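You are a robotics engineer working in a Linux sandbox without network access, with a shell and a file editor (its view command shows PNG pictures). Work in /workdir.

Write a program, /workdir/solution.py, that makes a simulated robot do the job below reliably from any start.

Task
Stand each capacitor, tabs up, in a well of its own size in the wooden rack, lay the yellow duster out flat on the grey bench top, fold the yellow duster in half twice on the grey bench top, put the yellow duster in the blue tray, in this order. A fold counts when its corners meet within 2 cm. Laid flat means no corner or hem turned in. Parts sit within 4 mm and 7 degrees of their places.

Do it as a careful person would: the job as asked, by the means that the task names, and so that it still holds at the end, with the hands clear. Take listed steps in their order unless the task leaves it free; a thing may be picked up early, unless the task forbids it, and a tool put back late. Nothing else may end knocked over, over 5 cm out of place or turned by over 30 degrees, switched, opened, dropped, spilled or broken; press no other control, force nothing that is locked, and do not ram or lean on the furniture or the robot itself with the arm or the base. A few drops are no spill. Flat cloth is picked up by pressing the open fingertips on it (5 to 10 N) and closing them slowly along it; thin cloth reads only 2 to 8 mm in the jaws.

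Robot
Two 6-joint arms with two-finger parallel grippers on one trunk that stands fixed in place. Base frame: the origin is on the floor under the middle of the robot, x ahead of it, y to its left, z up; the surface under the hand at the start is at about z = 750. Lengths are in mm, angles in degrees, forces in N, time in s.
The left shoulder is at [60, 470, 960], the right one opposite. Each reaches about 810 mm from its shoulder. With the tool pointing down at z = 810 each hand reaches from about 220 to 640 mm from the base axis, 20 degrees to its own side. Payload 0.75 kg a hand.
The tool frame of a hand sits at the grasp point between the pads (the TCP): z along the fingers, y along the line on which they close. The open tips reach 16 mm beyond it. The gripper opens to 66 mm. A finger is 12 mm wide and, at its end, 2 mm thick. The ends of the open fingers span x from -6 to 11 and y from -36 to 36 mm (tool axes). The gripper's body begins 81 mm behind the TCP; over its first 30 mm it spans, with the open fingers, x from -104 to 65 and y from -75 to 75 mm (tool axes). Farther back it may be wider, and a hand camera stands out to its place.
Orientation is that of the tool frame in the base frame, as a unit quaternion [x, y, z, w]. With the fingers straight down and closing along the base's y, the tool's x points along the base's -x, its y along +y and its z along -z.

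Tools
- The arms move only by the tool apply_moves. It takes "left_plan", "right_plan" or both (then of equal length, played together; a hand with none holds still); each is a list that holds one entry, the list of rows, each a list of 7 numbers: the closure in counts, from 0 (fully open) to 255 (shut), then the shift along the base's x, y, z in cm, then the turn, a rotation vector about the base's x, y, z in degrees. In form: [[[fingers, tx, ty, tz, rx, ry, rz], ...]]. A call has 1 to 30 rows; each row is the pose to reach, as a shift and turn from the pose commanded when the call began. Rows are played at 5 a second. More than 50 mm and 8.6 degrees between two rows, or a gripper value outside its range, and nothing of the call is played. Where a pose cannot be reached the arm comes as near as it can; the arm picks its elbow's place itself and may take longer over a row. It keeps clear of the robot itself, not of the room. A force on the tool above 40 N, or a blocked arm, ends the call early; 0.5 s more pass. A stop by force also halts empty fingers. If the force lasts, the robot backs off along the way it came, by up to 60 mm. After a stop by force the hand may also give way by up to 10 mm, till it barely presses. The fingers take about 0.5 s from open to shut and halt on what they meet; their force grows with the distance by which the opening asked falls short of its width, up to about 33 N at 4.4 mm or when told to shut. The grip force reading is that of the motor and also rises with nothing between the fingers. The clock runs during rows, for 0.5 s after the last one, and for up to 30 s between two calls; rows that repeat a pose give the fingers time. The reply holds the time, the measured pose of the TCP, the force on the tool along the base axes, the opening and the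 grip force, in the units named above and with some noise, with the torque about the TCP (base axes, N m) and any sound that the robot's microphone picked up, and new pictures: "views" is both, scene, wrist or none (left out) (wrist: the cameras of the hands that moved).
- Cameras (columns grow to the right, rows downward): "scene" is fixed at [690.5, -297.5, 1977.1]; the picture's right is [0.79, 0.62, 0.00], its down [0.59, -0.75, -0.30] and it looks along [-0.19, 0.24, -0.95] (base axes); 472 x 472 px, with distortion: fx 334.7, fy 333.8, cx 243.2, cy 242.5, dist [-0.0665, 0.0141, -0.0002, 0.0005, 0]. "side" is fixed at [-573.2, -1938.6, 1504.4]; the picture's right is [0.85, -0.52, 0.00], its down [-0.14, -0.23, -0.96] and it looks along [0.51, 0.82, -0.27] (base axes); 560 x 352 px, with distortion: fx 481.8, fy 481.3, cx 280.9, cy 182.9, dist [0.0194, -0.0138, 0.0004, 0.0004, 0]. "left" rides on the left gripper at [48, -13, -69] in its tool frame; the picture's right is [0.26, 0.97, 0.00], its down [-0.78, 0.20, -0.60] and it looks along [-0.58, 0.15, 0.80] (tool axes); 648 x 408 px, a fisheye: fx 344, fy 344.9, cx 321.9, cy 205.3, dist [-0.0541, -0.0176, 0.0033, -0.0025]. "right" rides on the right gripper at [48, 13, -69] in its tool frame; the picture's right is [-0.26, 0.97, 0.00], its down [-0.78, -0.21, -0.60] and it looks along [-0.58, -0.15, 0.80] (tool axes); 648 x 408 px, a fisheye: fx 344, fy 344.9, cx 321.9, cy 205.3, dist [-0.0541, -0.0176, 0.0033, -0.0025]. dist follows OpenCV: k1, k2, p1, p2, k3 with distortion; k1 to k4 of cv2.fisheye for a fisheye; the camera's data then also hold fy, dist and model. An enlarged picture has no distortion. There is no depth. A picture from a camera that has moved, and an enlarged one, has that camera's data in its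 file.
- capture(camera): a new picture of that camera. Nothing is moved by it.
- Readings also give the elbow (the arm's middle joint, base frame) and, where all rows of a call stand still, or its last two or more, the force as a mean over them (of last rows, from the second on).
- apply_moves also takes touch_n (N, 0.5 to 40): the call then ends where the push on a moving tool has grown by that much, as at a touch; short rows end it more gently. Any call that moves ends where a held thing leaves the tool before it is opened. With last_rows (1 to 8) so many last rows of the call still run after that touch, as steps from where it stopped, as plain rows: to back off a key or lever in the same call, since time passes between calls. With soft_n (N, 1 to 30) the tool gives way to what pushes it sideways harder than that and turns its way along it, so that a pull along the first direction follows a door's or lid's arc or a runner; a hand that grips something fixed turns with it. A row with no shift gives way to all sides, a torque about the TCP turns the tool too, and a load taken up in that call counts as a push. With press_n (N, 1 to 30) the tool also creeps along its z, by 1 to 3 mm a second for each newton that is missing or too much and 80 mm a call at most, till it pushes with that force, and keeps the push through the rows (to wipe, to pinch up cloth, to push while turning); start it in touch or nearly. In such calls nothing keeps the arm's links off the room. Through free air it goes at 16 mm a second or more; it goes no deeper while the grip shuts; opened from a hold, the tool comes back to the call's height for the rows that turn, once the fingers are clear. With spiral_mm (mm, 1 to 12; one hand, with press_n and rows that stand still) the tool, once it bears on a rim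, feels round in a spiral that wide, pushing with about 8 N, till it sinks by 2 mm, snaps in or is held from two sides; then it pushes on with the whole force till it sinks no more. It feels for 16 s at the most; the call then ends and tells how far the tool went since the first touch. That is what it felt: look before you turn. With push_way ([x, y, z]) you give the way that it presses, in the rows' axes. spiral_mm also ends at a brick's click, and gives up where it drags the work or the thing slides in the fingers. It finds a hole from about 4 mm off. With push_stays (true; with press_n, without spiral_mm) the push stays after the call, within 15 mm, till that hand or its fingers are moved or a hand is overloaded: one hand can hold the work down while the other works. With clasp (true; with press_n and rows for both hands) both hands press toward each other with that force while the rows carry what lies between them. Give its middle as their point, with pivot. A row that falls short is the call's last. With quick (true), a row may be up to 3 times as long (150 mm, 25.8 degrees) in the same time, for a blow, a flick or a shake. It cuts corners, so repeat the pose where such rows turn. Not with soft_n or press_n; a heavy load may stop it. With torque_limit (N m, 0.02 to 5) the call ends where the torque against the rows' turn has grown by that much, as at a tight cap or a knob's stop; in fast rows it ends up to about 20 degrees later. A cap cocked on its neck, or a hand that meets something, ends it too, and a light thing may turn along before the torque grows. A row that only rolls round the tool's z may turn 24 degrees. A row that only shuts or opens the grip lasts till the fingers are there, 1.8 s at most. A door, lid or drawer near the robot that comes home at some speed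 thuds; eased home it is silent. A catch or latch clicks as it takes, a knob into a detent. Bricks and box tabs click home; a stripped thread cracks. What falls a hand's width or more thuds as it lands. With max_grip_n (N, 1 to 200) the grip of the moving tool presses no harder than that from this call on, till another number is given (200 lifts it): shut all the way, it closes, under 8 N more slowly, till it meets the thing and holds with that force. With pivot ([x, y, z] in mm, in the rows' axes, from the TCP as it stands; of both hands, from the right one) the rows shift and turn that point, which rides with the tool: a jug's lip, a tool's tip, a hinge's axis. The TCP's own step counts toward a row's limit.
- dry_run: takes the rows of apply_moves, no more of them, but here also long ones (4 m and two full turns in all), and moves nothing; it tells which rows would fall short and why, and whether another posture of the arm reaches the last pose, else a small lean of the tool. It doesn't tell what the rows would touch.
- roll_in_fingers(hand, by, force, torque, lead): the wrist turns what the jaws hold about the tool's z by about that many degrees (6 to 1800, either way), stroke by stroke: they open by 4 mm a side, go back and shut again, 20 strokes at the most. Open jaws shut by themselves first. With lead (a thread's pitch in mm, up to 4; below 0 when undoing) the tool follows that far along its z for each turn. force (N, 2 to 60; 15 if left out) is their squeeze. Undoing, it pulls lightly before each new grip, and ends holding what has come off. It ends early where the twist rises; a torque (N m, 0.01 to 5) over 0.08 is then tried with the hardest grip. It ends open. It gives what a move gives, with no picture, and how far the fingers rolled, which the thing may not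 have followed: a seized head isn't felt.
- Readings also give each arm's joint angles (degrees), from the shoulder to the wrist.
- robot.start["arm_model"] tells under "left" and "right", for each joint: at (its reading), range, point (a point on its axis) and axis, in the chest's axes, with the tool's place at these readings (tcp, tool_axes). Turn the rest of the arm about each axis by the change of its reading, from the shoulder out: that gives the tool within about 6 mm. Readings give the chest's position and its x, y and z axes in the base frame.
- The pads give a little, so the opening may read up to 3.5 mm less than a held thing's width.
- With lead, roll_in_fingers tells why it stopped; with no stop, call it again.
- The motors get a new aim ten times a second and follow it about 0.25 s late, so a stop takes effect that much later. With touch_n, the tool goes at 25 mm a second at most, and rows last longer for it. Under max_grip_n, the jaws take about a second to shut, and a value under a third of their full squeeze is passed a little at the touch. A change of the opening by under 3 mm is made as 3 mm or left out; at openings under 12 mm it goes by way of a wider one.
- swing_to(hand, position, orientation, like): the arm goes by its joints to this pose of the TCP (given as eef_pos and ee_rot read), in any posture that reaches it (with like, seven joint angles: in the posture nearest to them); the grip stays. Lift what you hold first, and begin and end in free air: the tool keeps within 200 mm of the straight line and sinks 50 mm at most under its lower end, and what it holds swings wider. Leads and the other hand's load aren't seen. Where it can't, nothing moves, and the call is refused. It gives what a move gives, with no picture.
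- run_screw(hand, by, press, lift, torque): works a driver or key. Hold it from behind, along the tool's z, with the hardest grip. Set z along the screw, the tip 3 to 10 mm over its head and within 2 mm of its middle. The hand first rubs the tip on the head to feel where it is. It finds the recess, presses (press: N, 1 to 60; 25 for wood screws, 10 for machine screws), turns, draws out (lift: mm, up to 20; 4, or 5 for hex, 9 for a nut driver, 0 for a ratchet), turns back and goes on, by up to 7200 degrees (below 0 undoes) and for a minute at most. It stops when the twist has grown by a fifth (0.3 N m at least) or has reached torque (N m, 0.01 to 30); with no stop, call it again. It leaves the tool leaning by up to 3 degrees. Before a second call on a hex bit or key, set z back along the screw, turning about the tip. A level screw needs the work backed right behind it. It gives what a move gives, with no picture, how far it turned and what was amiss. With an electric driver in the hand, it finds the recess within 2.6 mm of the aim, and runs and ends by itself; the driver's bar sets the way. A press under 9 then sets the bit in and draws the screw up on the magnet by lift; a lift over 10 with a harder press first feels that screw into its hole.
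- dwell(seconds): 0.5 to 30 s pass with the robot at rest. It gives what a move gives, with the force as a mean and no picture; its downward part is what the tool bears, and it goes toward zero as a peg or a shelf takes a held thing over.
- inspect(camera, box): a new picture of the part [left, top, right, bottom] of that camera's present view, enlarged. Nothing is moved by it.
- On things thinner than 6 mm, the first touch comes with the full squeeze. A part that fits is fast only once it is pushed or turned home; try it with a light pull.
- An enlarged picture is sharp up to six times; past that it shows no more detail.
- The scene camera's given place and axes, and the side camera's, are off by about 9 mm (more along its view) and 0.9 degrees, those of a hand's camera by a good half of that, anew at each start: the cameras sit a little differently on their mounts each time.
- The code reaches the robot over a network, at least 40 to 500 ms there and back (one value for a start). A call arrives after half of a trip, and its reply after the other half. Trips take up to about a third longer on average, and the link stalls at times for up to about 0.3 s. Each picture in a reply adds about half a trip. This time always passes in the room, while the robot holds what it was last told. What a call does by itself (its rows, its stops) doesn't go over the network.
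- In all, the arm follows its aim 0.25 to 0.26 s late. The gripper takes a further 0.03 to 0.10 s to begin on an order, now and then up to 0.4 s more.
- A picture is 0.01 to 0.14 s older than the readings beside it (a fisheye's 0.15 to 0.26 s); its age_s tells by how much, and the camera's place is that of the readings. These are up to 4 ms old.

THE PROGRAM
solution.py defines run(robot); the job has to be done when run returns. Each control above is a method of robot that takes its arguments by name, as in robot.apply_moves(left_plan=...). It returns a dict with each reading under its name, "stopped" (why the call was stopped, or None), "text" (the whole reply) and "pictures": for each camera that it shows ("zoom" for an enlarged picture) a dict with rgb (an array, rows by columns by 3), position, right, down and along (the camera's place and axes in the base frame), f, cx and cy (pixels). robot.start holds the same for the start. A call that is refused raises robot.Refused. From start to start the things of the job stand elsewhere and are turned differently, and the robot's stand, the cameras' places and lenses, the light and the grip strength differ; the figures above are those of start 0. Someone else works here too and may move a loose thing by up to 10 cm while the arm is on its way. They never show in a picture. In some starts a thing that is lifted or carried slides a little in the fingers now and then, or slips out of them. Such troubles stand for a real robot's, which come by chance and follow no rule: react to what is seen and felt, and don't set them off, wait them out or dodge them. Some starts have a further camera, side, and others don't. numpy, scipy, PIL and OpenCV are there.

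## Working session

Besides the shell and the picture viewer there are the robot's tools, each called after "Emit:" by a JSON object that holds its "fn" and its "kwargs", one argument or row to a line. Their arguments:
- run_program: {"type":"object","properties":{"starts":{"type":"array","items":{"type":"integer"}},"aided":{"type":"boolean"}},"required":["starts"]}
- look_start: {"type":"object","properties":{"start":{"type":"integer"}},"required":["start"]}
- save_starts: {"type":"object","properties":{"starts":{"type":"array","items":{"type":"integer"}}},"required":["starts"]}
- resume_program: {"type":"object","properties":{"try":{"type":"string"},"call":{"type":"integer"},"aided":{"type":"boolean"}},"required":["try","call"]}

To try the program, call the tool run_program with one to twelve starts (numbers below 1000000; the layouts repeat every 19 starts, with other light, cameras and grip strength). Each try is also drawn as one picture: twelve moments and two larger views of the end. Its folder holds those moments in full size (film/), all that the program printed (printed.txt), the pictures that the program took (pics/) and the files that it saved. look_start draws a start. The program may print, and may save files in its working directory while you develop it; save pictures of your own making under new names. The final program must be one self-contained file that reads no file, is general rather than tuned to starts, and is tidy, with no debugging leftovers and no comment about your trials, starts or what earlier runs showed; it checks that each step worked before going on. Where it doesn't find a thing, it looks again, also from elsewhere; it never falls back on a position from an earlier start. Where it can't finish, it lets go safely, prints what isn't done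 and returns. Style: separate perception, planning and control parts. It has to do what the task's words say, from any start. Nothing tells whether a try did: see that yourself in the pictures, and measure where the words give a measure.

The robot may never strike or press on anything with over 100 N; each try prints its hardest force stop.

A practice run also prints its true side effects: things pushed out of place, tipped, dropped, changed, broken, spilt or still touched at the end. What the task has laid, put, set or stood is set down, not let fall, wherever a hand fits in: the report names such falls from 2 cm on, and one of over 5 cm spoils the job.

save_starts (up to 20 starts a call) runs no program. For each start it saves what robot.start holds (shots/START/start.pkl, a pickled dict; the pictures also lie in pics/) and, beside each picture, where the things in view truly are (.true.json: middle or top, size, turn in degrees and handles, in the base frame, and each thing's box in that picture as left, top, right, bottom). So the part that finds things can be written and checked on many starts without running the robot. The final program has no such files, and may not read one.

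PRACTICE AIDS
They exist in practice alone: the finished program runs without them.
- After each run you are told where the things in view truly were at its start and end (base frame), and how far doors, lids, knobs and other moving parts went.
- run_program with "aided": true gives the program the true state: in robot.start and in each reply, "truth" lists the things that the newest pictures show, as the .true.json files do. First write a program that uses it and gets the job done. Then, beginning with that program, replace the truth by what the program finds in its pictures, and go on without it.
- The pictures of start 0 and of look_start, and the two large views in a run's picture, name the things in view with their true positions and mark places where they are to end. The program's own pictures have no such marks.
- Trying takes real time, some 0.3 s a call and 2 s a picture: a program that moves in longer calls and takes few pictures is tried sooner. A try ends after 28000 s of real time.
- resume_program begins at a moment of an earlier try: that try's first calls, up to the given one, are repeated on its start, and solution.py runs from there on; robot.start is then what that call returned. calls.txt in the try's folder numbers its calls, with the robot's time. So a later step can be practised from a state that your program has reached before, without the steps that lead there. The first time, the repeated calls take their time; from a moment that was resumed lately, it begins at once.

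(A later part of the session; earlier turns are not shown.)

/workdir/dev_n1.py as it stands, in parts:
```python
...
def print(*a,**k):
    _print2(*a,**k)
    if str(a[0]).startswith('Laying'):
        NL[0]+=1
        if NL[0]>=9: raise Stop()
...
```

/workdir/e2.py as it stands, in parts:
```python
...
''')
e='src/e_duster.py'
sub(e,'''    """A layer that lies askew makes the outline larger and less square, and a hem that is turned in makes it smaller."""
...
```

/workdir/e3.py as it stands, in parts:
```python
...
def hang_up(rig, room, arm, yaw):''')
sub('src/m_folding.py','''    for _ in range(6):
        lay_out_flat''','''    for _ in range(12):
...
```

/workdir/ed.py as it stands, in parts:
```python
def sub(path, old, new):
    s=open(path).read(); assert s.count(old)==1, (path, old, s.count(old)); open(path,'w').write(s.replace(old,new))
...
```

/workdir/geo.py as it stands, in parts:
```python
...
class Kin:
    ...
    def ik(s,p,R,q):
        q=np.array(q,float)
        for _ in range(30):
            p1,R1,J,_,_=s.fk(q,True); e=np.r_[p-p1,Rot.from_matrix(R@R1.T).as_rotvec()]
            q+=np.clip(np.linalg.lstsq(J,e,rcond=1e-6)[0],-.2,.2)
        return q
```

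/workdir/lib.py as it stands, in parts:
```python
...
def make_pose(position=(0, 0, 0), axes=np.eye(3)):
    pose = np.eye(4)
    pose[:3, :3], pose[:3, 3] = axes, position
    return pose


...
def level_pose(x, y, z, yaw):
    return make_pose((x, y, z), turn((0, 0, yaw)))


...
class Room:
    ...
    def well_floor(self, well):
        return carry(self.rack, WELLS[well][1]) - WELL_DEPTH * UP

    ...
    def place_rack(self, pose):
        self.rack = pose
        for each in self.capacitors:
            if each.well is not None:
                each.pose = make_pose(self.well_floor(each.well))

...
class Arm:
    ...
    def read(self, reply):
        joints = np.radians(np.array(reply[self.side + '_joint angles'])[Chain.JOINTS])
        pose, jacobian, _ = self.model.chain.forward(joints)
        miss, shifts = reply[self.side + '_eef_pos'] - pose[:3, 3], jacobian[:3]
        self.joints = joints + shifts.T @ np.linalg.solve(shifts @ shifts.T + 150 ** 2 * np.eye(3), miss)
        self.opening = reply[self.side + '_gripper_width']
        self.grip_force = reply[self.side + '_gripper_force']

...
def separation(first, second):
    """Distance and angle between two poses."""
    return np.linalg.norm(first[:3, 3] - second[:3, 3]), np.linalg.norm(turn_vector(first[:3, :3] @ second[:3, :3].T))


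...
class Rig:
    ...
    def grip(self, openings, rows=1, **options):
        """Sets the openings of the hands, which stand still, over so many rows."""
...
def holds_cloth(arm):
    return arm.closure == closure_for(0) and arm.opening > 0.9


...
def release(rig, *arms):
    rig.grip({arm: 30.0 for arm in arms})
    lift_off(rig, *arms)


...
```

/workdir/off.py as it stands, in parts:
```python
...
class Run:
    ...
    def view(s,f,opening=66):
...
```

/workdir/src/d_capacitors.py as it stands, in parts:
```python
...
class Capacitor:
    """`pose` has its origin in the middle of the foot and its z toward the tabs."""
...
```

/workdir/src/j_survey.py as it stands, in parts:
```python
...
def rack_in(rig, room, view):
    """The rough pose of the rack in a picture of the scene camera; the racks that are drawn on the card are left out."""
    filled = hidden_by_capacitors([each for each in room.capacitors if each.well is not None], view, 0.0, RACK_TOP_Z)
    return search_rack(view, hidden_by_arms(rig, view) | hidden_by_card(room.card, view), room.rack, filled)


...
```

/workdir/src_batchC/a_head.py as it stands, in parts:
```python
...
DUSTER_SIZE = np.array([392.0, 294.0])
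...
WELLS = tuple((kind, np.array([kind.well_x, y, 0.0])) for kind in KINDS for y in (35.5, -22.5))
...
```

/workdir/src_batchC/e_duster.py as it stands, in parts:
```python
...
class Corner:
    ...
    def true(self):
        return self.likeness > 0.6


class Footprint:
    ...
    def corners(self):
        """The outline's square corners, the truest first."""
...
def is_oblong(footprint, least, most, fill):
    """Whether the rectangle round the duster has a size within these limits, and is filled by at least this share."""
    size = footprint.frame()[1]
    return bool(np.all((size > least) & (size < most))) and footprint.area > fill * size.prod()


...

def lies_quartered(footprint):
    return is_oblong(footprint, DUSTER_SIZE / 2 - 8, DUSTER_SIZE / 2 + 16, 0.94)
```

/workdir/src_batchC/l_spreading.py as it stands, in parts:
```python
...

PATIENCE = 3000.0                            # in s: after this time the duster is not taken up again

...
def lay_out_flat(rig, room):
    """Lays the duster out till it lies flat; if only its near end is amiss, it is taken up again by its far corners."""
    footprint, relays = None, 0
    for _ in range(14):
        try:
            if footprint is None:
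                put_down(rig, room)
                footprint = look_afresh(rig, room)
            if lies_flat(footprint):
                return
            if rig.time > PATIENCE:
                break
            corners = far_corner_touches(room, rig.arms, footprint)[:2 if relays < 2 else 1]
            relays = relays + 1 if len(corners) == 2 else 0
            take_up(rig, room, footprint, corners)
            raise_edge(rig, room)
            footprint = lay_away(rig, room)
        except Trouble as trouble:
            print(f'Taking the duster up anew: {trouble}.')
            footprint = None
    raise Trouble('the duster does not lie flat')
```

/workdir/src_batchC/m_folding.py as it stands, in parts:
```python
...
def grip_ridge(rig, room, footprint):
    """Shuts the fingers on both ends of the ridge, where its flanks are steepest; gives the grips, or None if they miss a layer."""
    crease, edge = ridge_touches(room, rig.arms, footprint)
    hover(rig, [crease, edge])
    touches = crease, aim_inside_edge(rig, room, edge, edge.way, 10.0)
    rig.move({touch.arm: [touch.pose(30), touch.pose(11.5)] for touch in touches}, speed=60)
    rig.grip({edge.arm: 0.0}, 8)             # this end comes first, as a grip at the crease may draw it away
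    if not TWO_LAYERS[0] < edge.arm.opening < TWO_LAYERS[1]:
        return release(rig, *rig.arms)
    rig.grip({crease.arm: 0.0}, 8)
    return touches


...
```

```bash
cd /workdir; cat dev_m0.py dev_n1.py | head -150; for d in runs/12[0-3]_*; do grep -H -E "lies_quartered|spread|QUART" $d/log.txt | cut -c1-260; done | head -90
```

```text
def begin(robot,path):
    global SPY,rig,room,L,R,E
    rig,E=load_state(robot,'/workdir/runs/'+path+'.pkl'); SPY=rig.robot; room=E['room']; L,R=rig.arms
    for a in rig.arms: a.guessed=getattr(a,'guessed',False)
    return rig
def gauge():
    if 'T' not in E:
        rig.overview(); rk=SPY.truth['wooden capacitor rack']; tr=SPY.truth['blue tray']
        a=np.array(rk['centre'][:2])-tr['centre'][:2]; b=room.rack[:2,3]-room.tray[:2,3]
        dy=bearing(b)-bearing(a); E['T']=level_pose(*room.rack[:2,3],0,dy)@inverse(level_pose(*rk['centre'][:2],0,0)); print('gauge',pose_change(E['T']))
    return E['T']
def tc(new=False):
    if new: SPY.capture(camera='scene')
    return carry(E['T'],np.array(SPY.truth['yellow duster']['own_corners']))
def I(x): return np.round(np.asarray(x,float)).astype(int).tolist()
def hands(): return f"L{I(L.tip)} {L.opening} R{I(R.tip)} {R.opening}"
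def save(name): save_state(rig,name,**E)
def snap(tag):
    near,mid=lane(room); rig.overview(at_height(np.array([near+190,mid])+circle(290,8)[0][:,:2],750.)); print('   *',tag,'call',SPY.before+len(SPY.log),I(tc()),hands())
def tstr(t): return None if t is None else f"{t.arm.side} {I(t.point[:2])} yaw {t.yaw:.0f} lean {t.lean:.0f}"
FMT.update(look_at_duster=lambda r,a:f"area {r.area/1e3:.1f} frame {I(r.frame()[1])} "+' '.join(f"{I(c.point[:2])}/{c.likeness:.2f}/{c.blunt:.0f}" for c in r.corners())+f" truth {I(tc())} spread {spread(tc())}",
  first_touch=lambda r,a:tstr(r),apex_touch=lambda r,a:tstr(r),far_corner_touches=lambda r,a:r and [tstr(t) for t in r],
  lowest_grip=lambda r,a:r and (I(r[0]),I(r[1]),I(r[2])),lowest_tip=lambda r,a:f"{I(r)} truth {I(tc()[tc()[:,2].argmin()])}",
  first_fold_touches=lambda r,a:[tstr(t) for t in r],second_fold_touches=lambda r,a:[tstr(t) for t in r],crease_touch=lambda r,a:tstr(r),aim_inside_edge=lambda r,a:(tstr(a[2]),tstr(r)),lies_flat=lambda r,a:r,lies_halved=lambda r,a:r,lies_quartered=lambda r,a:r,
  aim=lambda r,a:(r,[tstr(t) for t in a[1]]),follow_furniture=lambda r,a:(I(a[1].tray[:2,3]),I(a[1].rack[:2,3])))
for n in 'pinch_up hang_up take_lowest_corner hold_level raise_edge lay_away put_down open_pleats drag'.split(): FMT[n]=lambda r,a:hands()
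_drift=Footprint.drift
def drift(s,*a):
    k=cv2.minMaxLoc; got=[]
    def m(c): got.append(k(c)[0]); return k(c)
    cv2.minMaxLoc=m
    try: r=_drift(s,*a)
    finally: cv2.minMaxLoc=k
    print('    drift',r,'cost %.3f'%got[0]); return r
Footprint.drift=drift
trace(*[n for n in FMT if n in globals()])

def spread(c): return round(max(np.linalg.norm(a-b) for a in c for b in c))
def hs(tag,ref=None):
    c=tc(True); t=np.zeros(3) if ref is None else ref.tip; d=c-t
    print('   #',tag,'x',I(d[:,0]),'y',I(d[:,1]),'z',I(d[:,2]),'spread',spread(c),L.opening,R.opening,'top',SPY.truth['yellow duster'].get('top',''))

def after(n,fn):
    f=globals()[n]
    def g(*a,**k):
        r=f(*a,**k); fn(n,r,a); return r
    globals()[n]=g
NSAVE=[0]
def keep(n,r,a): NSAVE[0]+=1; save(f'{NSAVE[0]:02d}_{n}')
for n in ('lay_out_flat','fold_away','fold_rightward','take_by_short_edge'): after(n,keep)

class Stop(BaseException): pass
_print=print; NT=[0,2]
def print(*a,**k):
    _print(*a,**k)
    if str(a[0]).startswith(('Taking','Laying')):
        NT[0]+=1
        if NT[0]>=NT[1]: raise Stop()
def _cc(r,a):
    rig,room,cap,hold=a[:4]
    return f'{cap.kind.name} slide {pose_change(inverse(hold.taken)@hold.pose)[[0,2,4]]} {r} rack {room.rack[:2,3]} {np.degrees(yaw_of(room.rack)):.1f} op {rig.left.opening}'
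F2={'carry_capacitor':_cc,'sight_standing':lambda r,a:f'{a[2].kind.name} {a[2].foot} -> {r}',
 'list_capacitors':lambda r,a:[(c.kind.name,*I(c.foot[:2]),c.well) for c in r],
 'photograph_rack':lambda r,a:(len(r[0]),len(r[1])),'calibrate':lambda r,a:(r[1][:2,3],r[2].astype(int)),
 'next_transfer':lambda r,a:r and (r[0].kind.name,)+tuple(map(float,r[1:])),'next_shift':lambda r,a:r and r[0].kind.name,
 'stand_in_well':lambda r,a:'','stuck_capacitors':lambda r,a:[c.kind.name for c in r],'scout':lambda r,a:'','shift_capacitor':lambda r,a:''}
def safe(f):
    def g(*a):
        try: return f(*a)
        except Exception as e: return f'(fmt {e!r})'
    return g
FMT.update(F2); trace(*F2)
for n in FMT: FMT[n]=safe(FMT[n])
PH=['']
def zoom(a,tag=''):
    v=rig.look(a,carry(a.pose,TIP)+30*box_corners(np.array([2.,2]))+5*UP+(-8,0,0)); save_view(v,f'z{SPY.before+len(SPY.log):04d}_{tag}.png')
def phase(n):
    f=globals()[n]
    def g(*a,**k):
        PH[0]=n
        try: return f(*a,**k)
        finally: PH[0]=''
    globals()[n]=g
for n in ('fold_away','fold_rightward','draw_into_tray'): phase(n)
F3={'pinchers':lambda r,a:[x.side for x in r],'release_beside_tray':lambda r,a:hands(),'pinch_apex':lambda r,a:(r and r.side,'keeper',a[2] and a[2].side),'flatten_ridge':lambda r,a:'','overhang':lambda r,a:round(r),'raise_ridge':lambda r,a:'','grip_ridge':lambda r,a:hands(),'release':lambda r,a:'','draw_into_tray':lambda r,a:''}
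for n in F3: FMT[n]=safe(F3[n])
trace(*F3)
_nw=Footprint.near_width
def near_width(s):
    r=_nw(s); print('    near_width %.1f'%r); return r
Footprint.near_width=near_width
_grip=Rig.grip
def grip(s,o,*a,**k):
    if PH[0]=='fold_rightward' and R in o and o[R]==0: zoom(R,'low'); print('      low',hands())
    _grip(s,o,*a,**k)
    if PH[0]=='fold_rightward' and 0 in o.values(): hs('shut')
Rig.grip=grip
after('gather',lambda n,r,a:PH[0] and print('      gathered',hands()))
after('grip_ridge',lambda n,r,a:zoom(R,n))
after('press_on',lambda n,r,a:PH[0]=='draw_into_tray' and (print('      pressed',hands()),zoom(R,n)))
after('pinch_up',lambda n,r,a:PH[0]=='draw_into_tray' and (zoom(R,n),hs(n)))
after('far_edge_touches',lambda n,r,a:(hs('hang'),print('      end',[tstr(t) for t in r])))
after('open_pleats',lambda n,r,a:hs('laid'))
after('fold_rightward',lambda n,r,a:hs('QUARTERED'))
after('carry_duster',lambda n,r,a:PH[0] and (a[2] if len(a)>2 else 0)>50 and hs(PH[0]))
_rel=release
def release(rig,*arms):
    if PH[0]: print('      releasing',hands())
    _rel(rig,*arms)
for n in ('raise_edge',): after(n,lambda n,r,a:snap(n))
NT[:]=0,99
_fo=Footprint.follows
def follows(s,*a):
    r=_fo(s,*a); print('    follows %.2f'%r,I(a[0][:2])); return r
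Footprint.follows=follows
TCAP=1100
_call=Rig._call
def capped(s,*a,**k):
    global TCAP
    if SPY.t>TCAP: TCAP=1e9; raise Stop('time')
    return _call(s,*a,**k)
Rig._call=capped
NL=[0]
_print2=print
def print(*a,**k):
    _print2(*a,**k)
    if str(a[0]).startswith('Laying'):
        NL[0]+=1
        if NL[0]>=9: raise Stop()
def run(robot):
    global SPY,rig,room,L,R,E
    SPY=Spy(robot); rig=Rig(SPY); L,R=rig.arms; E={}
    try:
        room,views=survey(rig); E={'room':room}; gauge(); print('bench',room.bench[:2,3],'wall',room.wall)
        save_state(rig,'surveyed',views=views,**E)
        rack_capacitors(rig,room,views); save('racked')
        fold_and_stow(rig,room); print('DONE')
    except (Trouble,Stop) as e: print('GAVE UP',e)
    hs('END'); save('end')
runs/121_start20/log.txt:  look_at_duster call 208 t 377.9 area 29.1 frame [278, 168] [407, 163]/0.44/0 truth [[527, 90, 751], [579, 37, 763], [308, 75, 752], [409, 164, 751]] spread 274
runs/121_start20/log.txt:  look_at_duster call 218 t 398.6 area 30.9 frame [277, 181] [401, 184]/0.47/1 truth [[527, 90, 751], [579, 37, 763], [308, 75, 751], [403, 183, 752]] spread 274
runs/121_start20/log.txt:  look_at_duster call 250 t 471.0 area 43.8 frame [222, 281] [521, -24]/0.95/0 [489, 94]/0.73/0 [305, -133]/0.08/2 truth [[524, -26, 751], [289, -182, 816], [491, 94, 752], [315, 217, 765]] spread 403
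runs/121_start20/log.txt:  look_at_duster call 283 t 548.1 area 49.4 frame [228, 339] [519, -68]/0.96/1 [254, -21]/0.87/2 truth [[303, 220, 762], [256, -21, 751], [294, -207, 854], [519, -68, 753]] spread 437
runs/121_start20/log.txt:  look_at_duster call 293 t 568.3 area 51.8 frame [209, 388] [514, -79]/0.94/1 [242, -31]/0.88/3 [313, -154]/-0.01/0 truth [[309, 223, 758], [246, -30, 750], [291, -203, 856], [514, -79, 754]] spread 437
runs/121_start20/log.txt:  look_at_duster call 322 t 634.5 area 40.1 frame [195, 323] [479, -50]/0.93/1 [418, 84]/0.30/3 truth [[481, -51, 751], [287, -215, 857], [418, 83, 751], [285, 196, 769]] spread 420
runs/121_start20/log.txt:   # hang x [227, 218, 181, 210] y [-65, -117, 42, 135] z [1143, 879, 902, 1142] spread 364 1.8 2.1 top 
runs/121_start20/log.txt:   # laid x [642, 351, 391, 646] y [-109, -134, 51, 154] z [751, 752, 752, 752] spread 412 44.1 44.4 top 
runs/121_start20/log.txt:  look_at_duster call 346 t 696.2 area 78.0 frame [317, 287] [350, -135]/0.95/1 [639, -110]/0.68/1 [651, 159]/0.31/7 [352, 142]/0.27/1 truth [[642, -109, 751], [351, -134, 752], [391, 51, 752], [646, 154, 752]] spread 412
runs/121_start20/log.txt:  look_at_duster call 354 t 715.9 area 81.3 frame [324, 306] [360, -135]/0.94/1 [653, -99]/0.79/1 [661, 177]/0.41/7 [353, 140]/0.26/2 truth [[656, -98, 751], [361, -134, 752], [397, 51, 752], [656, 174, 751]] spread 426
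runs/121_start20/log.txt:  look_at_duster call 379 t 772.9 area 42.4 frame [242, 258] [536, -90]/0.94/1 [462, 76]/0.34/1 [293, -139]/0.28/1 truth [[537, -89, 751], [292, -191, 808], [463, 76, 751], [285, 208, 761]] spread 402
runs/121_start20/log.txt:  look_at_duster call 391 t 794.5 area 55.5 frame [252, 376] [536, -90]/0.94/1 [462, 76]/0.36/2 truth [[537, -89, 751], [281, -179, 810], [463, 75, 751], [289, 205, 752]] spread 388
runs/121_start20/log.txt:  look_at_duster call 417 t 854.3 area 41.8 frame [234, 256] [526, -81]/0.95/2 [476, 72]/0.72/1 [290, -138]/0.10/2 truth [[527, -81, 751], [289, -189, 804], [477, 72, 751], [284, 209, 789]] spread 398
runs/121_start20/log.txt:  look_at_duster call 449 t 930.5 area 46.0 frame [198, 345] [461, 79]/0.95/2 [479, -37]/0.92/3 truth [[283, 215, 761], [462, 79, 751], [288, -216, 853], [478, -38, 752]] spread 441
runs/121_start20/log.txt:   # hang x [218, 214, 204, 192] y [137, -86, -113, 182] z [1125, 1126, 792, 798] spread 424 1.8 2.1 top 
runs/121_start20/log.txt:   # laid x [643, 641, 267, 265] y [172, -114, -121, 176] z [752, 752, 751, 751] spread 477 44.1 44.4 top 
runs/121_start20/log.txt:  look_at_duster call 473 t 992.5 area 111.7 frame [387, 298] [264, 177]/0.92/2 [265, -121]/0.89/2 [640, -116]/0.46/3 truth [[643, 172, 752], [641, -114, 752], [267, -121, 751], [265, 176, 751]] spread 477
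runs/121_start20/log.txt:  look_at_duster call 481 t 1012.6 area 116.6 frame [399, 297] [267, -122]/0.94/2 [264, 175]/0.92/2 [660, 182]/0.85/2 [660, -111]/0.73/3 truth [[657, 181, 758], [660, -108, 752], [268, -121, 751], [265, 175, 751]] spread 493
runs/121_start20/log.txt:  look_at_duster call 484 t 1015.5 area 116.6 frame [399, 297] [267, -122]/0.94/2 [264, 175]/0.92/1 [660, 182]/0.85/2 [660, -111]/0.73/3 truth [[657, 181, 758], [660, -108, 752], [268, -121, 751], [265, 175, 751]] spread 493
runs/121_start20/log.txt:   # fold_away x [261, 260, 255, 259] y [177, -115, -120, 176] z [765, 772, 767, 766] spread 297 1.8 2.4 top 
runs/121_start20/log.txt:   # fold_away x [307, 292, 290, 298] y [184, -110, -116, 180] z [751, 751, 752, 751] spread 300 1.8 2.1 top 
runs/121_start20/log.txt:  look_at_duster call 502 t 1061.2 area 60.3 frame [203, 302] [495, 175]/0.89/1 [289, -117]/0.88/2 [488, -122]/0.86/1 [297, 183]/0.76/3 truth [[307, 184, 751], [293, -110, 751], [290, -116, 752], [298, 180, 751]] spread 300
runs/121_start20/log.txt:  look_at_duster call 512 t 1081.8 area 55.0 frame [204, 277] [288, -104]/0.89/1 [485, -107]/0.88/1 [491, 165]/0.84/0 [292, 170]/0.72/4 truth [[301, 172, 751], [291, -97, 751], [289, -104, 751], [294, 167, 751]] spread 276
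runs/121_start20/log.txt:   # shut x [292, 291, 287, 288] y [159, -96, -100, 159] z [751, 751, 752, 752] spread 259 44.4 3.1 top 
runs/121_start20/log.txt:   # shut x [295, 295, 292, 291] y [160, -97, -101, 161] z [751, 751, 752, 752] spread 262 2.8 3.1 top 
runs/121_start20/log.txt:   # fold_rightward x [284, 284, 280, 277] y [169, 153, 145, 179] z [768, 769, 768, 780] spread 36 2.8 2.8 top 
runs/121_start20/log.txt:   # fold_rightward x [291, 290, 286, 288] y [105, 100, 95, 104] z [754, 753, 751, 755] spread 12 2.8 3.1 top 
runs/121_start20/log.txt:   # QUARTERED x [291, 289, 286, 288] y [105, 100, 95, 103] z [754, 753, 751, 755] spread 12 29.7 30.1 top 
runs/121_start20/log.txt:  look_at_duster call 532 t 1121.0 area 29.9 frame [205, 151] [485, 93]/0.89/1 [477, -53]/0.78/1 [286, 105]/0.69/2 [279, -46]/0.65/2 truth [[291, 105, 754], [289, 100, 753], [286, 95, 751], [288, 103, 755]] spread 12
runs/121_start20/log.txt:  lies_quartered call 532 t 1121.0 True
runs/121_start20/log.txt:   # pinch_up x [291, 289, 285, 289] y [95, 90, 84, 91] z [754, 753, 751, 755] spread 13 29.7 4.2 top 
runs/121_start20/log.txt:   # draw_into_tray x [369, 367, 363, 369] y [-178, -182, -185, -179] z [759, 758, 755, 760] spread 10 29.7 4.2 top 
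runs/121_start20/log.txt:  look_at_duster call 550 t 1151.8 area 29.8 frame [203, 151] [562, -182]/0.84/1 [557, -330]/0.77/2 [360, -178]/0.77/5 [365, -329]/0.72/2 truth [[369, -177, 759], [367, -182, 758], [363, -185, 755], [368, -179, 760]] spread 11
runs/121_start20/log.txt:  lies_quartered call 550 t 1151.8 True
runs/121_start20/log.txt:   # END x [369, 367, 363, 368] y [-177, -182, -185, -179] z [759, 758, 755, 760] spread 11 29.7 30.1 top 
runs/121_start23/log.txt:  look_at_duster call 198 t 344.6 area 29.0 frame [280, 164] [401, 160]/0.32/0 [560, 107]/-0.08/6 truth [[520, 87, 751], [571, 34, 763], [301, 73, 752], [402, 162, 751]] spread 274
runs/121_start23/log.txt:  look_at_duster call 210 t 368.0 area 31.3 frame [280, 179] [395, 181]/0.48/3 [561, 106]/-0.07/6 truth [[520, 87, 751], [571, 34, 763], [301, 73, 751], [397, 180, 752]] spread 274
runs/121_start23/log.txt:  look_at_duster call 226 t 411.2 area 43.9 frame [346, 161] [408, -77]/0.77/0 [553, -2]/0.45/1 [318, 207]/0.28/1 truth [[407, -77, 751], [510, -24, 751], [366, 92, 751], [356, 164, 764]] spread 247
runs/121_start23/log.txt:  look_at_duster call 297 t 552.0 area 32.7 frame [160, 287] [257, 131]/0.50/0 [461, -82]/0.34/4 [436, 134]/-0.05/3 truth [[417, 35, 751], [487, -35, 752], [356, 41, 752], [285, 83, 753]] spread 234
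runs/121_start23/log.txt:  look_at_duster call 342 t 645.8 area 42.8 frame [220, 292] [478, -102]/0.94/0 [516, 93]/0.93/1 truth [[480, -101, 751], [278, -186, 839], [517, 94, 751], [277, 221, 766]] spread 414
runs/121_start23/log.txt:  look_at_duster call 374 t 715.3 area 47.5 frame [216, 322] [481, 61]/0.93/2 [442, -60]/0.86/4 truth [[271, 250, 791], [480, 62, 751], [294, -175, 817], [439, -58, 751]] spread 426
runs/121_start23/log.txt:   # hang x [223, 204, 217, 228] y [157, -123, -62, 126] z [772, 792, 1153, 1142] spread 439 2.4 2.1 top 
runs/121_start23/log.txt:   # laid x [257, 265, 652, 652] y [180, -115, -109, 177] z [751, 751, 751, 751] spread 488 43.8 44.1 top 
runs/121_start23/log.txt:  look_at_duster call 398 t 773.3 area 115.1 frame [396, 299] [265, -118]/0.94/2 [652, -111]/0.93/2 [256, 178]/0.91/1 [651, 178]/0.75/1 truth [[257, 180, 751], [265, -115, 751], [652, -109, 751], [652, 177, 751]] spread 488
runs/121_start23/log.txt:  look_at_duster call 406 t 791.4 area 118.3 frame [399, 299] [263, 182]/0.91/1 [267, -115]/0.91/2 [660, 180]/0.91/1 [660, -115]/0.89/1 truth [[263, 184, 751], [266, -112, 751], [658, -114, 751], [660, 180, 752]] spread 495
runs/121_start23/log.txt:  look_at_duster call 409 t 793.9 area 118.3 frame [399, 298] [263, 182]/0.92/1 [267, -115]/0.91/2 [660, 180]/0.91/1 [660, -114]/0.89/1 truth [[263, 184, 751], [266, -112, 751], [658, -114, 751], [660, 180, 752]] spread 495
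runs/121_start23/log.txt:   # fold_away x [260, 267, 266, 271] y [197, -98, -114, 179] z [789, 771, 768, 770] spread 312 2.4 2.4 top 
runs/121_start23/log.txt:   # fold_away x [315, 297, 299, 332] y [192, -102, -114, 179] z [756, 752, 753, 751] spread 306 2.4 2.4 top 
runs/121_start23/log.txt:  look_at_duster call 430 t 837.4 area 58.1 frame [199, 308] [315, 192]/0.82/1 [497, -116]/0.75/3 [300, -114]/0.48/0 [496, 177]/0.39/0 truth [[314, 192, 755], [297, -102, 752], [299, -114, 753], [331, 178, 751]] spread 306
runs/121_start23/log.txt:  look_at_duster call 433 t 839.9 area 58.1 frame [199, 308] [315, 192]/0.82/1 [497, -116]/0.75/3 [300, -114]/0.49/0 [496, 177]/0.39/1 truth [[314, 192, 755], [297, -102, 752], [299, -114, 753], [331, 178, 751]] spread 306
runs/121_start23/log.txt:  look_at_duster call 458 t 898.1 area 31.5 frame [178, 274] [508, -81]/0.49/2 [406, -136]/0.32/0 truth [[273, 214, 771], [482, 37, 755], [275, -188, 858], [504, -80, 765]] spread 411
runs/121_start23/log.txt:  look_at_duster call 468 t 916.0 area 51.9 frame [227, 378] [503, -87]/0.51/2 truth [[296, 228, 752], [481, 35, 755], [269, -171, 858], [499, -85, 765]] spread 415
runs/121_start23/log.txt:  look_at_duster call 492 t 969.2 area 41.4 frame [202, 318] [478, 100]/0.50/2 [500, -72]/0.50/3 truth [[276, 222, 787], [477, 100, 755], [283, -175, 860], [495, -71, 768]] spread 404
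runs/121_start23/log.txt:  look_at_duster call 502 t 986.7 area 54.7 frame [206, 406] [495, -77]/0.51/3 [478, 93]/0.50/2 truth [[298, 246, 751], [476, 93, 755], [285, -178, 862], [491, -76, 768]] spread 438
runs/121_start23/log.txt:  look_at_duster call 537 t 1059.3 area 43.3 frame [207, 326] [489, 93]/0.77/2 [497, -69]/0.46/2 truth [[276, 228, 788], [488, 93, 754], [287, -175, 860], [493, -67, 768]] spread 409
runs/121_start23/log.txt:  look_at_duster call 547 t 1076.7 area 54.9 frame [209, 412] [488, 88]/0.72/3 [494, -72]/0.49/2 truth [[286, 246, 751], [487, 88, 754], [288, -179, 862], [490, -71, 768]] spread 439
runs/121_start23/log.txt:  look_at_duster call 571 t 1131.0 area 43.5 frame [207, 323] [483, 98]/0.82/2 [494, -64]/0.48/2 truth [[276, 231, 799], [482, 98, 754], [289, -172, 859], [489, -62, 767]] spread 407
runs/121_start23/log.txt:  look_at_duster call 581 t 1148.1 area 55.7 frame [209, 417] [483, 93]/0.79/2 [491, -67]/0.49/3 truth [[279, 250, 751], [482, 93, 754], [289, -179, 860], [486, -65, 768]] spread 442
runs/121_start23/log.txt:   # END x [274, 468, 288, 488] y [236, 105, -173, -65] z [792, 754, 860, 768] spread 414 0.9 1.8 top 
runs/121_start27/log.txt:  look_at_duster call 263 t 431.5 area 29.6 frame [281, 165] [353, 165]/0.30/2 truth [[469, 92, 751], [521, 38, 763], [250, 77, 752], [352, 166, 751]] spread 274
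runs/121_start27/log.txt:  look_at_duster call 288 t 492.5 area 58.6 frame [225, 390] [485, 120]/0.95/1 [480, -70]/0.95/1 [278, -164]/0.73/1 [295, 226]/0.20/2 truth [[481, -71, 751], [273, -184, 832], [485, 122, 751], [306, 182, 766]] spread 380
runs/121_start27/log.txt:  look_at_duster call 320 t 564.0 area 56.1 frame [263, 360] [495, -51]/0.95/1 truth [[286, 227, 763], [352, 46, 751], [275, -211, 836], [495, -50, 751]] spread 444
runs/121_start27/log.txt:  look_at_duster call 330 t 581.8 area 62.9 frame [259, 392] [495, -65]/0.94/1 [287, -210]/0.52/1 [235, 235]/0.42/6 truth [[251, 229, 773], [353, 30, 751], [270, -200, 836], [495, -64, 751]] spread 434
runs/121_start27/log.txt:  look_at_duster call 359 t 647.6 area 61.4 frame [267, 378] [505, -83]/0.91/3 [462, 42]/0.76/3 [279, -212]/0.43/2 truth [[504, -80, 753], [272, -228, 824], [459, 44, 751], [283, 199, 756]] spread 432
runs/121_start27/log.txt:   # hang x [186, 188, 214, 221] y [174, -117, -60, 143] z [769, 775, 1156, 1146] spread 454 2.9 2.6 top 
runs/121_start27/log.txt:   # laid x [255, 275, 660, 650] y [165, -129, -106, 177] z [751, 755, 751, 751] spread 488 43.8 43.8 top 
runs/121_start27/log.txt:  look_at_duster call 383 t 703.1 area 114.2 frame [396, 298] [256, 164]/0.92/1 [274, -131]/0.91/2 [650, 176]/0.86/2 [659, -110]/0.83/3 truth [[255, 165, 751], [275, -129, 755], [660, -106, 751], [650, 177, 751]] spread 488
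runs/121_start27/log.txt:  look_at_duster call 391 t 721.5 area 117.0 frame [399, 297] [659, 183]/0.96/1 [263, 166]/0.92/2 [273, -129]/0.90/2 [668, -111]/0.90/1 truth [[263, 167, 751], [276, -126, 756], [669, -108, 751], [659, 184, 751]] spread 493
runs/121_start27/log.txt:  look_at_duster call 394 t 723.7 area 117.0 frame [399, 297] [659, 183]/0.96/2 [263, 166]/0.92/2 [273, -129]/0.90/2 [668, -111]/0.90/1 truth [[263, 167, 751], [276, -126, 756], [669, -108, 751], [659, 184, 751]] spread 493
runs/121_start27/log.txt:   # fold_away x [256, 249, 269, 269] y [195, -99, -107, 181] z [788, 768, 768, 770] spread 303 2.3 2.3 top 
runs/121_start27/log.txt:   # fold_away x [320, 292, 299, 313] y [201, -93, -100, 190] z [751, 758, 751, 752] spread 302 2.3 2.3 top 
runs/121_start27/log.txt:  look_at_duster call 412 t 761.4 area 59.1 frame [200, 304] [510, 178]/0.92/1 [289, -94]/0.63/1 [481, -114]/0.61/1 truth [[320, 201, 751], [292, -93, 758], [299, -100, 751], [313, 190, 752]] spread 302
runs/121_start27/log.txt:  look_at_duster call 424 t 782.8 area 54.6 frame [207, 278] [509, 167]/0.95/0 [313, 186]/0.90/4 [480, -102]/0.74/1 truth [[316, 187, 751], [290, -79, 758], [296, -87, 751], [312, 180, 751]] spread 275
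runs/121_start27/log.txt:   # shut x [309, 286, 291, 309] y [178, -71, -79, 177] z [752, 758, 751, 751] spread 258 44.1 3.2 top 
runs/121_start27/log.txt:   # shut x [312, 289, 294, 312] y [179, -72, -79, 178] z [752, 758, 751, 751] spread 259 3.2 3.2 top 
runs/121_start27/log.txt:   # fold_rightward x [285, 294, 293, 295] y [167, 143, 155, 162] z [787, 776, 772, 769] spread 28 2.9 3.2 top 
runs/121_start27/log.txt:   # fold_rightward x [294, 288, 287, 300] y [98, 64, 73, 104] z [754, 751, 751, 751] spread 42 2.9 2.9 top 
runs/121_start27/log.txt:   # QUARTERED x [294, 289, 288, 300] y [97, 65, 73, 104] z [754, 751, 751, 751] spread 41 29.9 29.9 top 
runs/121_start27/log.txt:  look_at_duster call 444 t 819.2 area 28.7 frame [203, 147] [489, 99]/0.93/1 [493, -42]/0.81/1 [292, -46]/0.53/1 [300, 100]/0.52/4 truth [[294, 97, 754], [289, 65, 751], [288, 73, 751], [300, 104, 751]] spread 41
runs/121_start27/log.txt:  lies_quartered call 444 t 819.2 True
runs/121_start27/log.txt:   # pinch_up x [291, 288, 288, 296] y [83, 63, 70, 90] z [755, 751, 753, 751] spread 28 29.9 4.3 top 
runs/121_start27/log.txt:   # draw_into_tray x [302, 303, 302, 308] y [-182, -186, -184, -175] z [761, 755, 757, 758] spread 12 29.9 4.3 top 
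runs/121_start27/log.txt:  look_at_duster call 462 t 845.7 area 29.5 frame [198, 154] [308, -330]/0.90/2 [499, -328]/0.89/2 [502, -183]/0.79/1 truth [[302, -182, 761], [303, -186, 755], [302, -184, 757], [308, -174, 758]] spread 13
runs/121_start27/log.txt:  lies_quartered call 462 t 845.7 True
runs/121_start27/log.txt:   # END x [302, 303, 302, 308] y [-182, -186, -184, -174] z [761, 755, 757, 758] spread 13 29.9 30.4 top 
runs/121_start29/log.txt:  look_at_duster call 207 t 315.5 area 30.3 frame [269, 178] [349, 166]/0.42/1 truth [[468, 93, 751], [520, 41, 763], [249, 76, 752], [349, 166, 751]] spread 274
runs/121_start29/log.txt:  look_at_duster call 239 t 378.1 area 53.4 frame [247, 397] [489, -31]/0.95/0 [306, -166]/0.38/0 [240, -124]/0.09/0 [432, 105]/0.03/1 truth [[492, -33, 751], [278, -182, 849], [434, 106, 754], [302, 216, 762]] spread 408
runs/121_start29/log.txt:  look_at_duster call 249 t 393.0 area 63.7 frame [260, 413] [493, -43]/0.95/0 [256, 248]/0.39/3 [292, -194]/0.32/2 [429, 93]/0.04/1 truth [[496, -45, 751], [275, -167, 850], [431, 94, 754], [256, 248, 753]] spread 426
runs/121_start29/log.txt:  look_at_duster call 278 t 454.8 area 59.7 frame [226, 405] [477, -54]/0.93/2 [462, 96]/0.93/2 [296, -194]/-0.08/1 truth [[297, 212, 765], [463, 96, 751], [288, -204, 862], [480, -52, 757]] spread 427
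runs/121_start29/log.txt:   # hang x [217, 227, 255, 205] y [127, -71, -83, 200] z [1151, 1142, 765, 788] spread 446 1.9 1.4 top 
```

```bash
cd /workdir; for d in runs/1[0-2][0-9]_*; do [ -f $d/log.txt ] && grep -A1 "# QUARTERED" $d/log.txt | grep look_at_duster | sed -E "s|.*area ([0-9.]+) frame (\[[0-9, ]+\]) (.*) truth (.*) spread ([0-9]+)|\5 $d \1 \2 \3 T \4|"; done | sort -n | cut -c1-215
```

```text
(no output)
```

```bash
cd /workdir; for d in runs/1[0-2][0-9]_*; do [ -f $d/log.txt ] && grep -A6 "# QUARTERED" $d/log.txt | grep look_at_duster | sed -E "s|.*area ([0-9.]+) frame (\[[0-9, ]+\]) (.*) truth (.*) spread ([0-9]+)|\5 $d \1 \2 \3 T \4|"; done | sort -n | sed 's/runs.//; s/, /,/g' | cut -c1-215
```

```text
11 122_start42 28.9 [201,147] [497,57]/0.91/1 [286,-73]/0.86/1 [302,72]/0.78/2 [484,-86]/0.66/1 T [[296,63,751],[300,73,755],[302,72,753],[299,71,752]]
11 122_start49 29.5 [199,154] [492,65]/0.92/1 [288,-75]/0.92/1 [482,-80]/0.88/1 [296,77]/0.65/4 T [[299,76,755],[298,73,753],[294,67,751],[296,73,756]]
12 121_start20 29.9 [205,151] [485,93]/0.89/1 [477,-53]/0.78/1 [286,105]/0.69/2 [279,-46]/0.65/2 T [[291,105,754],[289,100,753],[286,95,751],[288,103,755]]
12 122_start33 29.5 [202,151] [284,-81]/0.82/0 [491,56]/0.82/1 [481,-90]/0.76/1 [297,67]/0.63/3 T [[291,60,751],[294,65,755],[297,70,754],[298,67,752]]
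13 121_start32 29.7 [202,153] [283,-47]/0.82/1 [479,-49]/0.75/2 [284,104]/0.55/5 T [[286,101,761],[289,95,751],[291,98,752],[292,107,755]]
15 121_start35 29.3 [201,151] [494,104]/0.89/2 [288,-30]/0.73/1 [482,-38]/0.72/1 [297,117]/0.62/1 T [[293,107,751],[297,116,756],[302,119,754],[297,120,753]]
15 123_start32 29.8 [201,155] [285,-80]/0.90/1 [483,-87]/0.77/2 T [[297,63,751],[297,68,758],[304,76,754],[303,72,753]]
15 123_start38 30.1 [202,155] [282,-73]/0.95/0 [479,-82]/0.89/1 [490,61]/0.82/2 [294,78]/0.59/5 T [[301,77,755],[298,77,753],[290,68,751],[297,74,756]]
16 123_start27 29.7 [205,152] [280,-75]/0.91/1 [493,60]/0.87/1 [481,-83]/0.81/4 [298,74]/0.67/2 T [[297,75,754],[298,73,752],[292,60,751],[296,72,755]]
17 121_start29 30.2 [201,155] [484,-48]/0.92/1 [288,-41]/0.91/0 [494,98]/0.90/2 T [[302,113,754],[299,111,751],[292,99,751],[299,107,754]]
17 121_start31 30.3 [200,160] [482,-56]/0.91/2 [287,-50]/0.91/1 [494,88]/0.86/4 [300,107]/0.39/3 T [[302,107,755],[299,104,754],[293,93,751],[297,99,756]]
18 122_start24 29.5 [199,153] [489,58]/0.89/2 [288,-89]/0.82/1 [486,-87]/0.73/2 [291,63]/0.73/5 T [[288,47,751],[290,57,756],[294,63,755],[295,64,752]]
18 123_start22 29.6 [200,152] [492,71]/0.93/1 [287,-67]/0.83/1 [299,84]/0.70/3 [484,-74]/0.69/0 T [[294,70,752],[296,79,759],[301,87,754],[306,84,752]]
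19 123_start53 30.5 [203,156] [282,-74]/0.82/2 [481,-86]/0.71/0 [494,56]/0.66/1 [301,79]/0.37/2 T [[305,79,752],[304,79,751],[294,64,751],[298,72,753]]
29 122_start53 30.1 [200,155] [485,-83]/0.86/0 [286,-81]/0.81/2 [487,61]/0.72/1 [290,72]/0.48/5 T [[290,65,759],[311,46,751],[294,67,751],[299,72,753]]
30 122_start22 30.9 [209,158] [286,-73]/0.57/0 T [[316,83,758],[297,86,752],[288,73,753],[304,71,754]]
36 123_start35 31.0 [215,153] [286,-68]/0.67/0 [482,-85]/0.47/2 [293,73]/0.38/3 T [[292,73,751],[317,75,766],[326,79,760],[300,79,753]]
36 123_start55 30.5 [207,156] [284,-82]/0.77/2 [478,-87]/0.28/1 [289,71]/-0.07/1 T [[303,64,755],[286,64,753],[285,73,754],[321,70,754]]
41 121_start27 28.7 [203,147] [489,99]/0.93/1 [493,-42]/0.81/1 [292,-46]/0.53/1 [300,100]/0.52/4 T [[294,97,754],[289,65,751],[288,73,751],[300,104,751]]
130 122_start22 30.6 [228,171] [294,-72]/0.30/1 [480,-74]/0.12/3 [524,51]/0.05/2 T [[388,91,759],[400,-19,751],[298,-2,751],[314,62,751]]
```

```bash
cd /workdir; cat src/a_head.py; cat > e132.py <<'E'
from ed import *
sub('src/m_folding.py','''    rig.grip({crease.arm: 0.0}, 8)
    return touches
''','''    rig.grip({crease.arm: 0.0}, 8)
    return touches if holds_cloth(crease.arm) else release(rig, *rig.arms)
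''')
sub('src/e_duster.py','''def lies_quartered(footprint):
    return is_oblong(footprint, DUSTER_SIZE / 2 - 8, DUSTER_SIZE / 2 + 16, 0.94)
''','''def lies_quartered(footprint):
    """The same for both folds; layers that lie on one another show their pattern right into the outline's corners."""
    return (is_oblong(footprint, DUSTER_SIZE / 2 - 8, DUSTER_SIZE / 2 + (12, 16), 0.94)
            and sum(corner.likeness > 0.55 for corner in footprint.corners()) >= 2)
''')
E
python3 e132.py; for d in runs/12[1-3]_*; do grep -A12 "# draw_into_tray" $d/log.txt | grep look_at_duster | sed -E "s|.*area ([0-9.]+) frame (\[[0-9, ]+\]) (.*) truth (.*) spread ([0-9]+)|\5 $d \1 \2 \3|"; done | sort -n | sed 's/runs.//; s/, /,/g' | cut -c1-215; grep -n "except Trouble" src/*.py
```

```text
"""Rack the capacitors, lay the duster out flat, fold it twice and put it in the tray.

Parts of this file: geometry, perception, calibration, planning, control, and the job itself.
Lengths are in mm. Angles are in radians unless a name or a comment says degrees. Poses are 4 x 4 matrices.
"""
import copy
import itertools
from contextlib import suppress
from dataclasses import dataclass, field, replace

import cv2
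import numpy as np
from scipy import ndimage
from scipy.optimize import least_squares
from scipy.spatial import cKDTree
from scipy.spatial.transform import Rotation

BENCH_Z = 750.0
BENCH_SIZE = np.array([700.0, 1050.0])
WALL_GAP = 12.0                              # between the bench's left edge and the wall
RACK_SIZE = np.array([230.0, 130.0, 28.0])
RACK_TOP_Z = BENCH_Z + RACK_SIZE[2]
LABEL_SIZE, LABEL_Y = (26.0, 9.0), -55.6     # the coloured mark before each pair of wells
WELL_DEPTH = 20.0
WELL_PLAY = 0.3                              # a well's radius less that of its capacitor
TRAY_SIZE = np.array([280.0, 230.0, 30.0])
TRAY_FLOOR_Z = BENCH_Z + 4.0
CARD_SIZE = np.array([193.0, 420.0, 265.0])  # the instruction card, which stands like a tent
CARD_RIDGE = 135.0                           # behind its front foot
DUSTER_SIZE = np.array([392.0, 294.0])
CHECK, STRIPE = 48.7, 8.0                    # the duster's pattern: each check has a stripe along two of its sides
CLOTH_Z = BENCH_Z + 1.5
TAB_HEIGHT = 9.0
TIP_REACH = 16.0                             # of the fingertips beyond the TCP
FULL_OPENING = 66.0
PAD = np.array([2.0, 0.0, 8.0])              # where the fingers bear on a rigid thing, in the tool frame
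TIP = np.array([2.0, 0.0, TIP_REACH])        # between the fingers' ends, in the tool frame
AHEAD, RIGHTWARD, UP = np.diag([1.0, -1.0, 1.0])


@dataclass(frozen=True)
class Kind:
    """A size of capacitor, and the place of its two wells along the rack."""
    name: str
    radius: float
    height: float
    lid: float                               # radius of the dark disc that bears the tabs
    well_x: float


KINDS = (Kind('blue', 12.5, 55.0, 10.2, -87.5), Kind('white', 15.0, 62.0, 12.7, -33.5),
         Kind('silver', 17.5, 70.0, 15.2, 24.5), Kind('black', 20.0, 76.7, 20.0, 86.5))
WELLS = tuple((kind, np.array([kind.well_x, y, 0.0])) for kind in KINDS for y in (35.5, -22.5))


class Trouble(Exception):
    """A step could not be done."""


class Slip(Trouble):
    """A move ended because what was between the fingers has left them."""

7 121_start35 29.4 [198,152] [498,-171]/0.93/1 [495,-317]/0.86/1 [304,-320]/0.83/1 [300,-170]/0.75/1
7 123_start27 29.4 [198,151] [493,-327]/0.93/1 [300,-330]/0.90/2 [498,-180]/0.89/1 [302,-179]/0.81/2
8 122_start42 29.0 [199,149] [551,-187]/0.97/1 [348,-325]/0.91/1 [352,-178]/0.87/2 [541,-332]/0.86/1
8 123_start32 29.3 [198,151] [351,-330]/0.88/1 [346,-180]/0.86/3 [544,-323]/0.85/1 [540,-177]/0.84/2
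9 121_start31 29.4 [198,153] [540,-323]/0.89/2 [350,-329]/0.86/2 [537,-177]/0.78/0 [342,-179]/0.49/2
9 122_start33 29.2 [201,149] [541,-176]/0.91/1 [349,-331]/0.89/1 [543,-323]/0.85/1 [343,-185]/0.81/3
9 122_start49 28.8 [197,151] [306,-325]/0.94/2 [495,-324]/0.81/2 [500,-178]/0.81/2 [302,-177]/0.62/2
9 123_start38 29.6 [199,152] [359,-322]/0.90/0 [550,-164]/0.86/2 [552,-312]/0.85/1 [352,-171]/0.77/3
10 122_start24 29.6 [198,153] [545,-178]/0.92/1 [543,-324]/0.89/1 [351,-330]/0.88/2 [349,-176]/0.73/4
11 121_start20 29.8 [203,151] [562,-182]/0.84/1 [557,-330]/0.77/2 [360,-178]/0.77/5 [365,-329]/0.72/2
11 122_start53 29.8 [198,153] [552,-330]/0.69/1 [550,-182]/0.56/2 [356,-325]/0.53/3 [354,-177]/0.48/2
12 121_start29 29.9 [201,154] [499,-179]/0.92/1 [304,-330]/0.91/1 [495,-325]/0.87/1 [300,-176]/0.68/3
13 121_start27 29.5 [198,154] [308,-330]/0.90/2 [499,-328]/0.89/2 [502,-183]/0.79/1
13 123_start22 29.9 [199,156] [538,-169]/0.89/1 [356,-330]/0.87/2 [547,-314]/0.87/1 [345,-175]/0.64/2
14 123_start53 31.0 [204,159] [357,-330]/0.72/1 [550,-322]/0.62/1 [553,-177]/0.57/3 [354,-173]/0.37/3
39 123_start55 31.2 [207,165] [297,-277]/0.40/1 [467,-350]/0.38/2 [529,-198]/0.33/1 [343,-136]/0.09/1
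39 123_start55 31.7 [209,167] [464,-352]/0.39/2 [293,-278]/0.39/2 [526,-198]/0.35/1 [339,-135]/0.10/1
45 121_start32 30.4 [215,161] [540,-337]/0.57/1 [355,-341]/0.49/1 [552,-196]/0.29/1 [356,-179]/0.27/1
src/h_control.py:183:                except Trouble:                   # too near to the other hand: a guess has to do till they are apart
src/j_survey.py:121:        except Trouble as trouble:
src/k_racking.py:155:    except Trouble:
src/k_racking.py:215:        except Trouble as trouble:
src/l_spreading.py:378:        except Trouble as trouble:
src/m_folding.py:110:        except Trouble as trouble:
src/m_folding.py:131:        except Trouble as trouble:
src/z_run.py:12:    except Trouble as trouble:
src/z_run.py:25:    except Trouble as trouble:
```

```bash
cd /workdir; cat > e133.py <<'E'
from ed import *
sub('src/e_duster.py','corner.likeness > 0.55 for','corner.likeness > 0.5 for')
sub('src/a_head.py','''    """A move ended because what was between the fingers has left them."""
''','''    """A move ended because what was between the fingers has left them."""


SETBACKS = (Trouble, ValueError, IndexError, cv2.error)   # an odd picture may leave a fit with nothing to work on
''')
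sub('src/j_survey.py','except Trouble as trouble:','except SETBACKS as trouble:')
sub('src/k_racking.py','''    except Trouble:
        if hold''','''    except SETBACKS:
        if hold''')
sub('src/k_racking.py','except Trouble as trouble:','except SETBACKS as trouble:')
sub('src/l_spreading.py','except Trouble as trouble:','except SETBACKS as trouble:')
sub('src/l_spreading.py','for _ in range(14):','for _ in range(30):')
sub('src/l_spreading.py','PATIENCE = 3000.0 ','PATIENCE = 3600.0 ')
sub('src/m_folding.py','''        except Trouble as trouble:
            print(f'Laying''','''        except SETBACKS as trouble:
            print(f'Laying''')
s=open('src/z_run.py').read().replace('except Trouble as','except SETBACKS as'); open('src/z_run.py','w').write(s)
E
python3 e133.py; python3 build.py lib; cat > an112.py <<'E'
from off import *
import time
for run in sys.argv[1:]:
    r=Run(run,'surveyed'); rig,room=r.rig,r.room; true=room.rack.copy(); card=room.card
    sc=[f for f in r.files if f.endswith(('_scene.png','_zoom.png')) and int(f.split('/')[-1][:3].strip('_'))>0][:2]
    room.capacitors=[]; room.rack=None; room.card=None; out=[]
    for f in sc:
        v=r.view(f); t=time.time(); room.place_rack(rack_in(rig,room,v)); out.append((f.split('/')[-1],np.round(separation(room.rack,true)[0],1).item(),np.round(np.degrees(separation(room.rack,true)[1]),1).item()))
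    room.card=card; room.rack=true
    room.capacitors=[Capacitor(k,make_pose(room.well_floor(w)),w) for w,(k,_) in enumerate(WELLS)]
    cs=[c for c,f in sorted(r.bycall.items()) if f.endswith('_scene.png')]
    cs=[210,211] if run=='123_start26' else cs[-8:]
    full=[int(separation(rack_in(rig,room,r.view(c)),true)[0]) for c in cs]
    # the rack believed elsewhere: is the move found?
    mv=[]
    for d in ((20,0,0),(0,-25,5),(-60,50,-10),(70,-60,15)):
        room.place_rack(true@level_pose(d[0],d[1],0,np.radians(d[2]))); mv.append(int(separation(rack_in(rig,room,r.view(cs[-1])),true)[0]))
    print(run,out,full,'moved',mv,'%.2f'%(time.time()-t),flush=True)
E
(python3 an112.py 123_start26 123_start22 123_start23 123_start25 123_start27 123_start28 > /tmp/a1.txt 2>&1 &  python3 an112.py 123_start30 123_start32 123_start35 123_start38 123_start53 123_start55 > /tmp/a2.txt 2>&1; wait); cat /tmp/a1.txt /tmp/a2.txt
```

```text
123_start26 [('005_scene.png', 2.6, 0.4), ('006_zoom.png', 1.3, 0.4)] [2, 2] moved [4, 1, 3, 1] 0.97
123_start22 [('005_scene.png', 2.6, 0.4), ('006_zoom.png', 0.7, 0.4)] [2, 0, 0, 0, 0, 0, 0, 0] moved [1, 1, 0, 1] 2.05
123_start23 [('005_scene.png', 0.9, 0.5), ('006_zoom.png', 1.1, 0.5)] [2, 2, 2, 2, 2, 2, 2, 2] moved [2, 2, 1, 2] 1.90
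123_start25 [('005_scene.png', 1.0, 0.1), ('006_zoom.png', 1.0, 0.1)] [1, 2, 2, 2, 2, 2, 2, 2] moved [2, 2, 2, 2] 2.04
123_start27 [('005_scene.png', 1.3, 0.0), ('006_zoom.png', 1.3, 0.0)] [2, 2, 2, 2, 2, 2, 2, 2] moved [1, 2, 1, 2] 2.01
123_start28 [('005_scene.png', 0.5, 0.0), ('006_zoom.png', 0.5, 0.0)] [2, 2, 2, 2, 2, 2, 2, 2] moved [2, 2, 2, 2] 1.86
123_start30 [('005_scene.png', 2.1, 0.3), ('006_zoom.png', 0.5, 0.3)] [0, 0, 0, 0, 0, 0, 0, 0] moved [0, 0, 0, 2] 2.07
123_start32 [('005_scene.png', 1.5, 0.3), ('006_zoom.png', 1.6, 0.3)] [3, 3, 3, 3, 3, 3, 3, 3] moved [3, 3, 3, 3] 2.00
123_start35 [('005_scene.png', 1.6, 0.4), ('006_zoom.png', 0.9, 0.4)] [2, 2, 2, 2, 2, 2, 2, 2] moved [0, 2, 0, 2] 2.00
123_start38 [('005_scene.png', 1.0, 0.2), ('006_zoom.png', 1.0, 0.2)] [2, 0, 0, 0, 0, 0, 0, 0] moved [1, 0, 0, 0] 1.86
123_start53 [('005_scene.png', 0.9, 0.3), ('006_zoom.png', 1.3, 0.3)] [0, 0, 0, 0, 0, 0, 0, 0] moved [0, 0, 0, 2] 1.82
123_start55 [('005_scene.png', 2.2, 0.3), ('006_zoom.png', 1.0, 0.3)] [2, 2, 2, 2, 2, 2, 2, 2] moved [2, 2, 2, 4] 1.80
```

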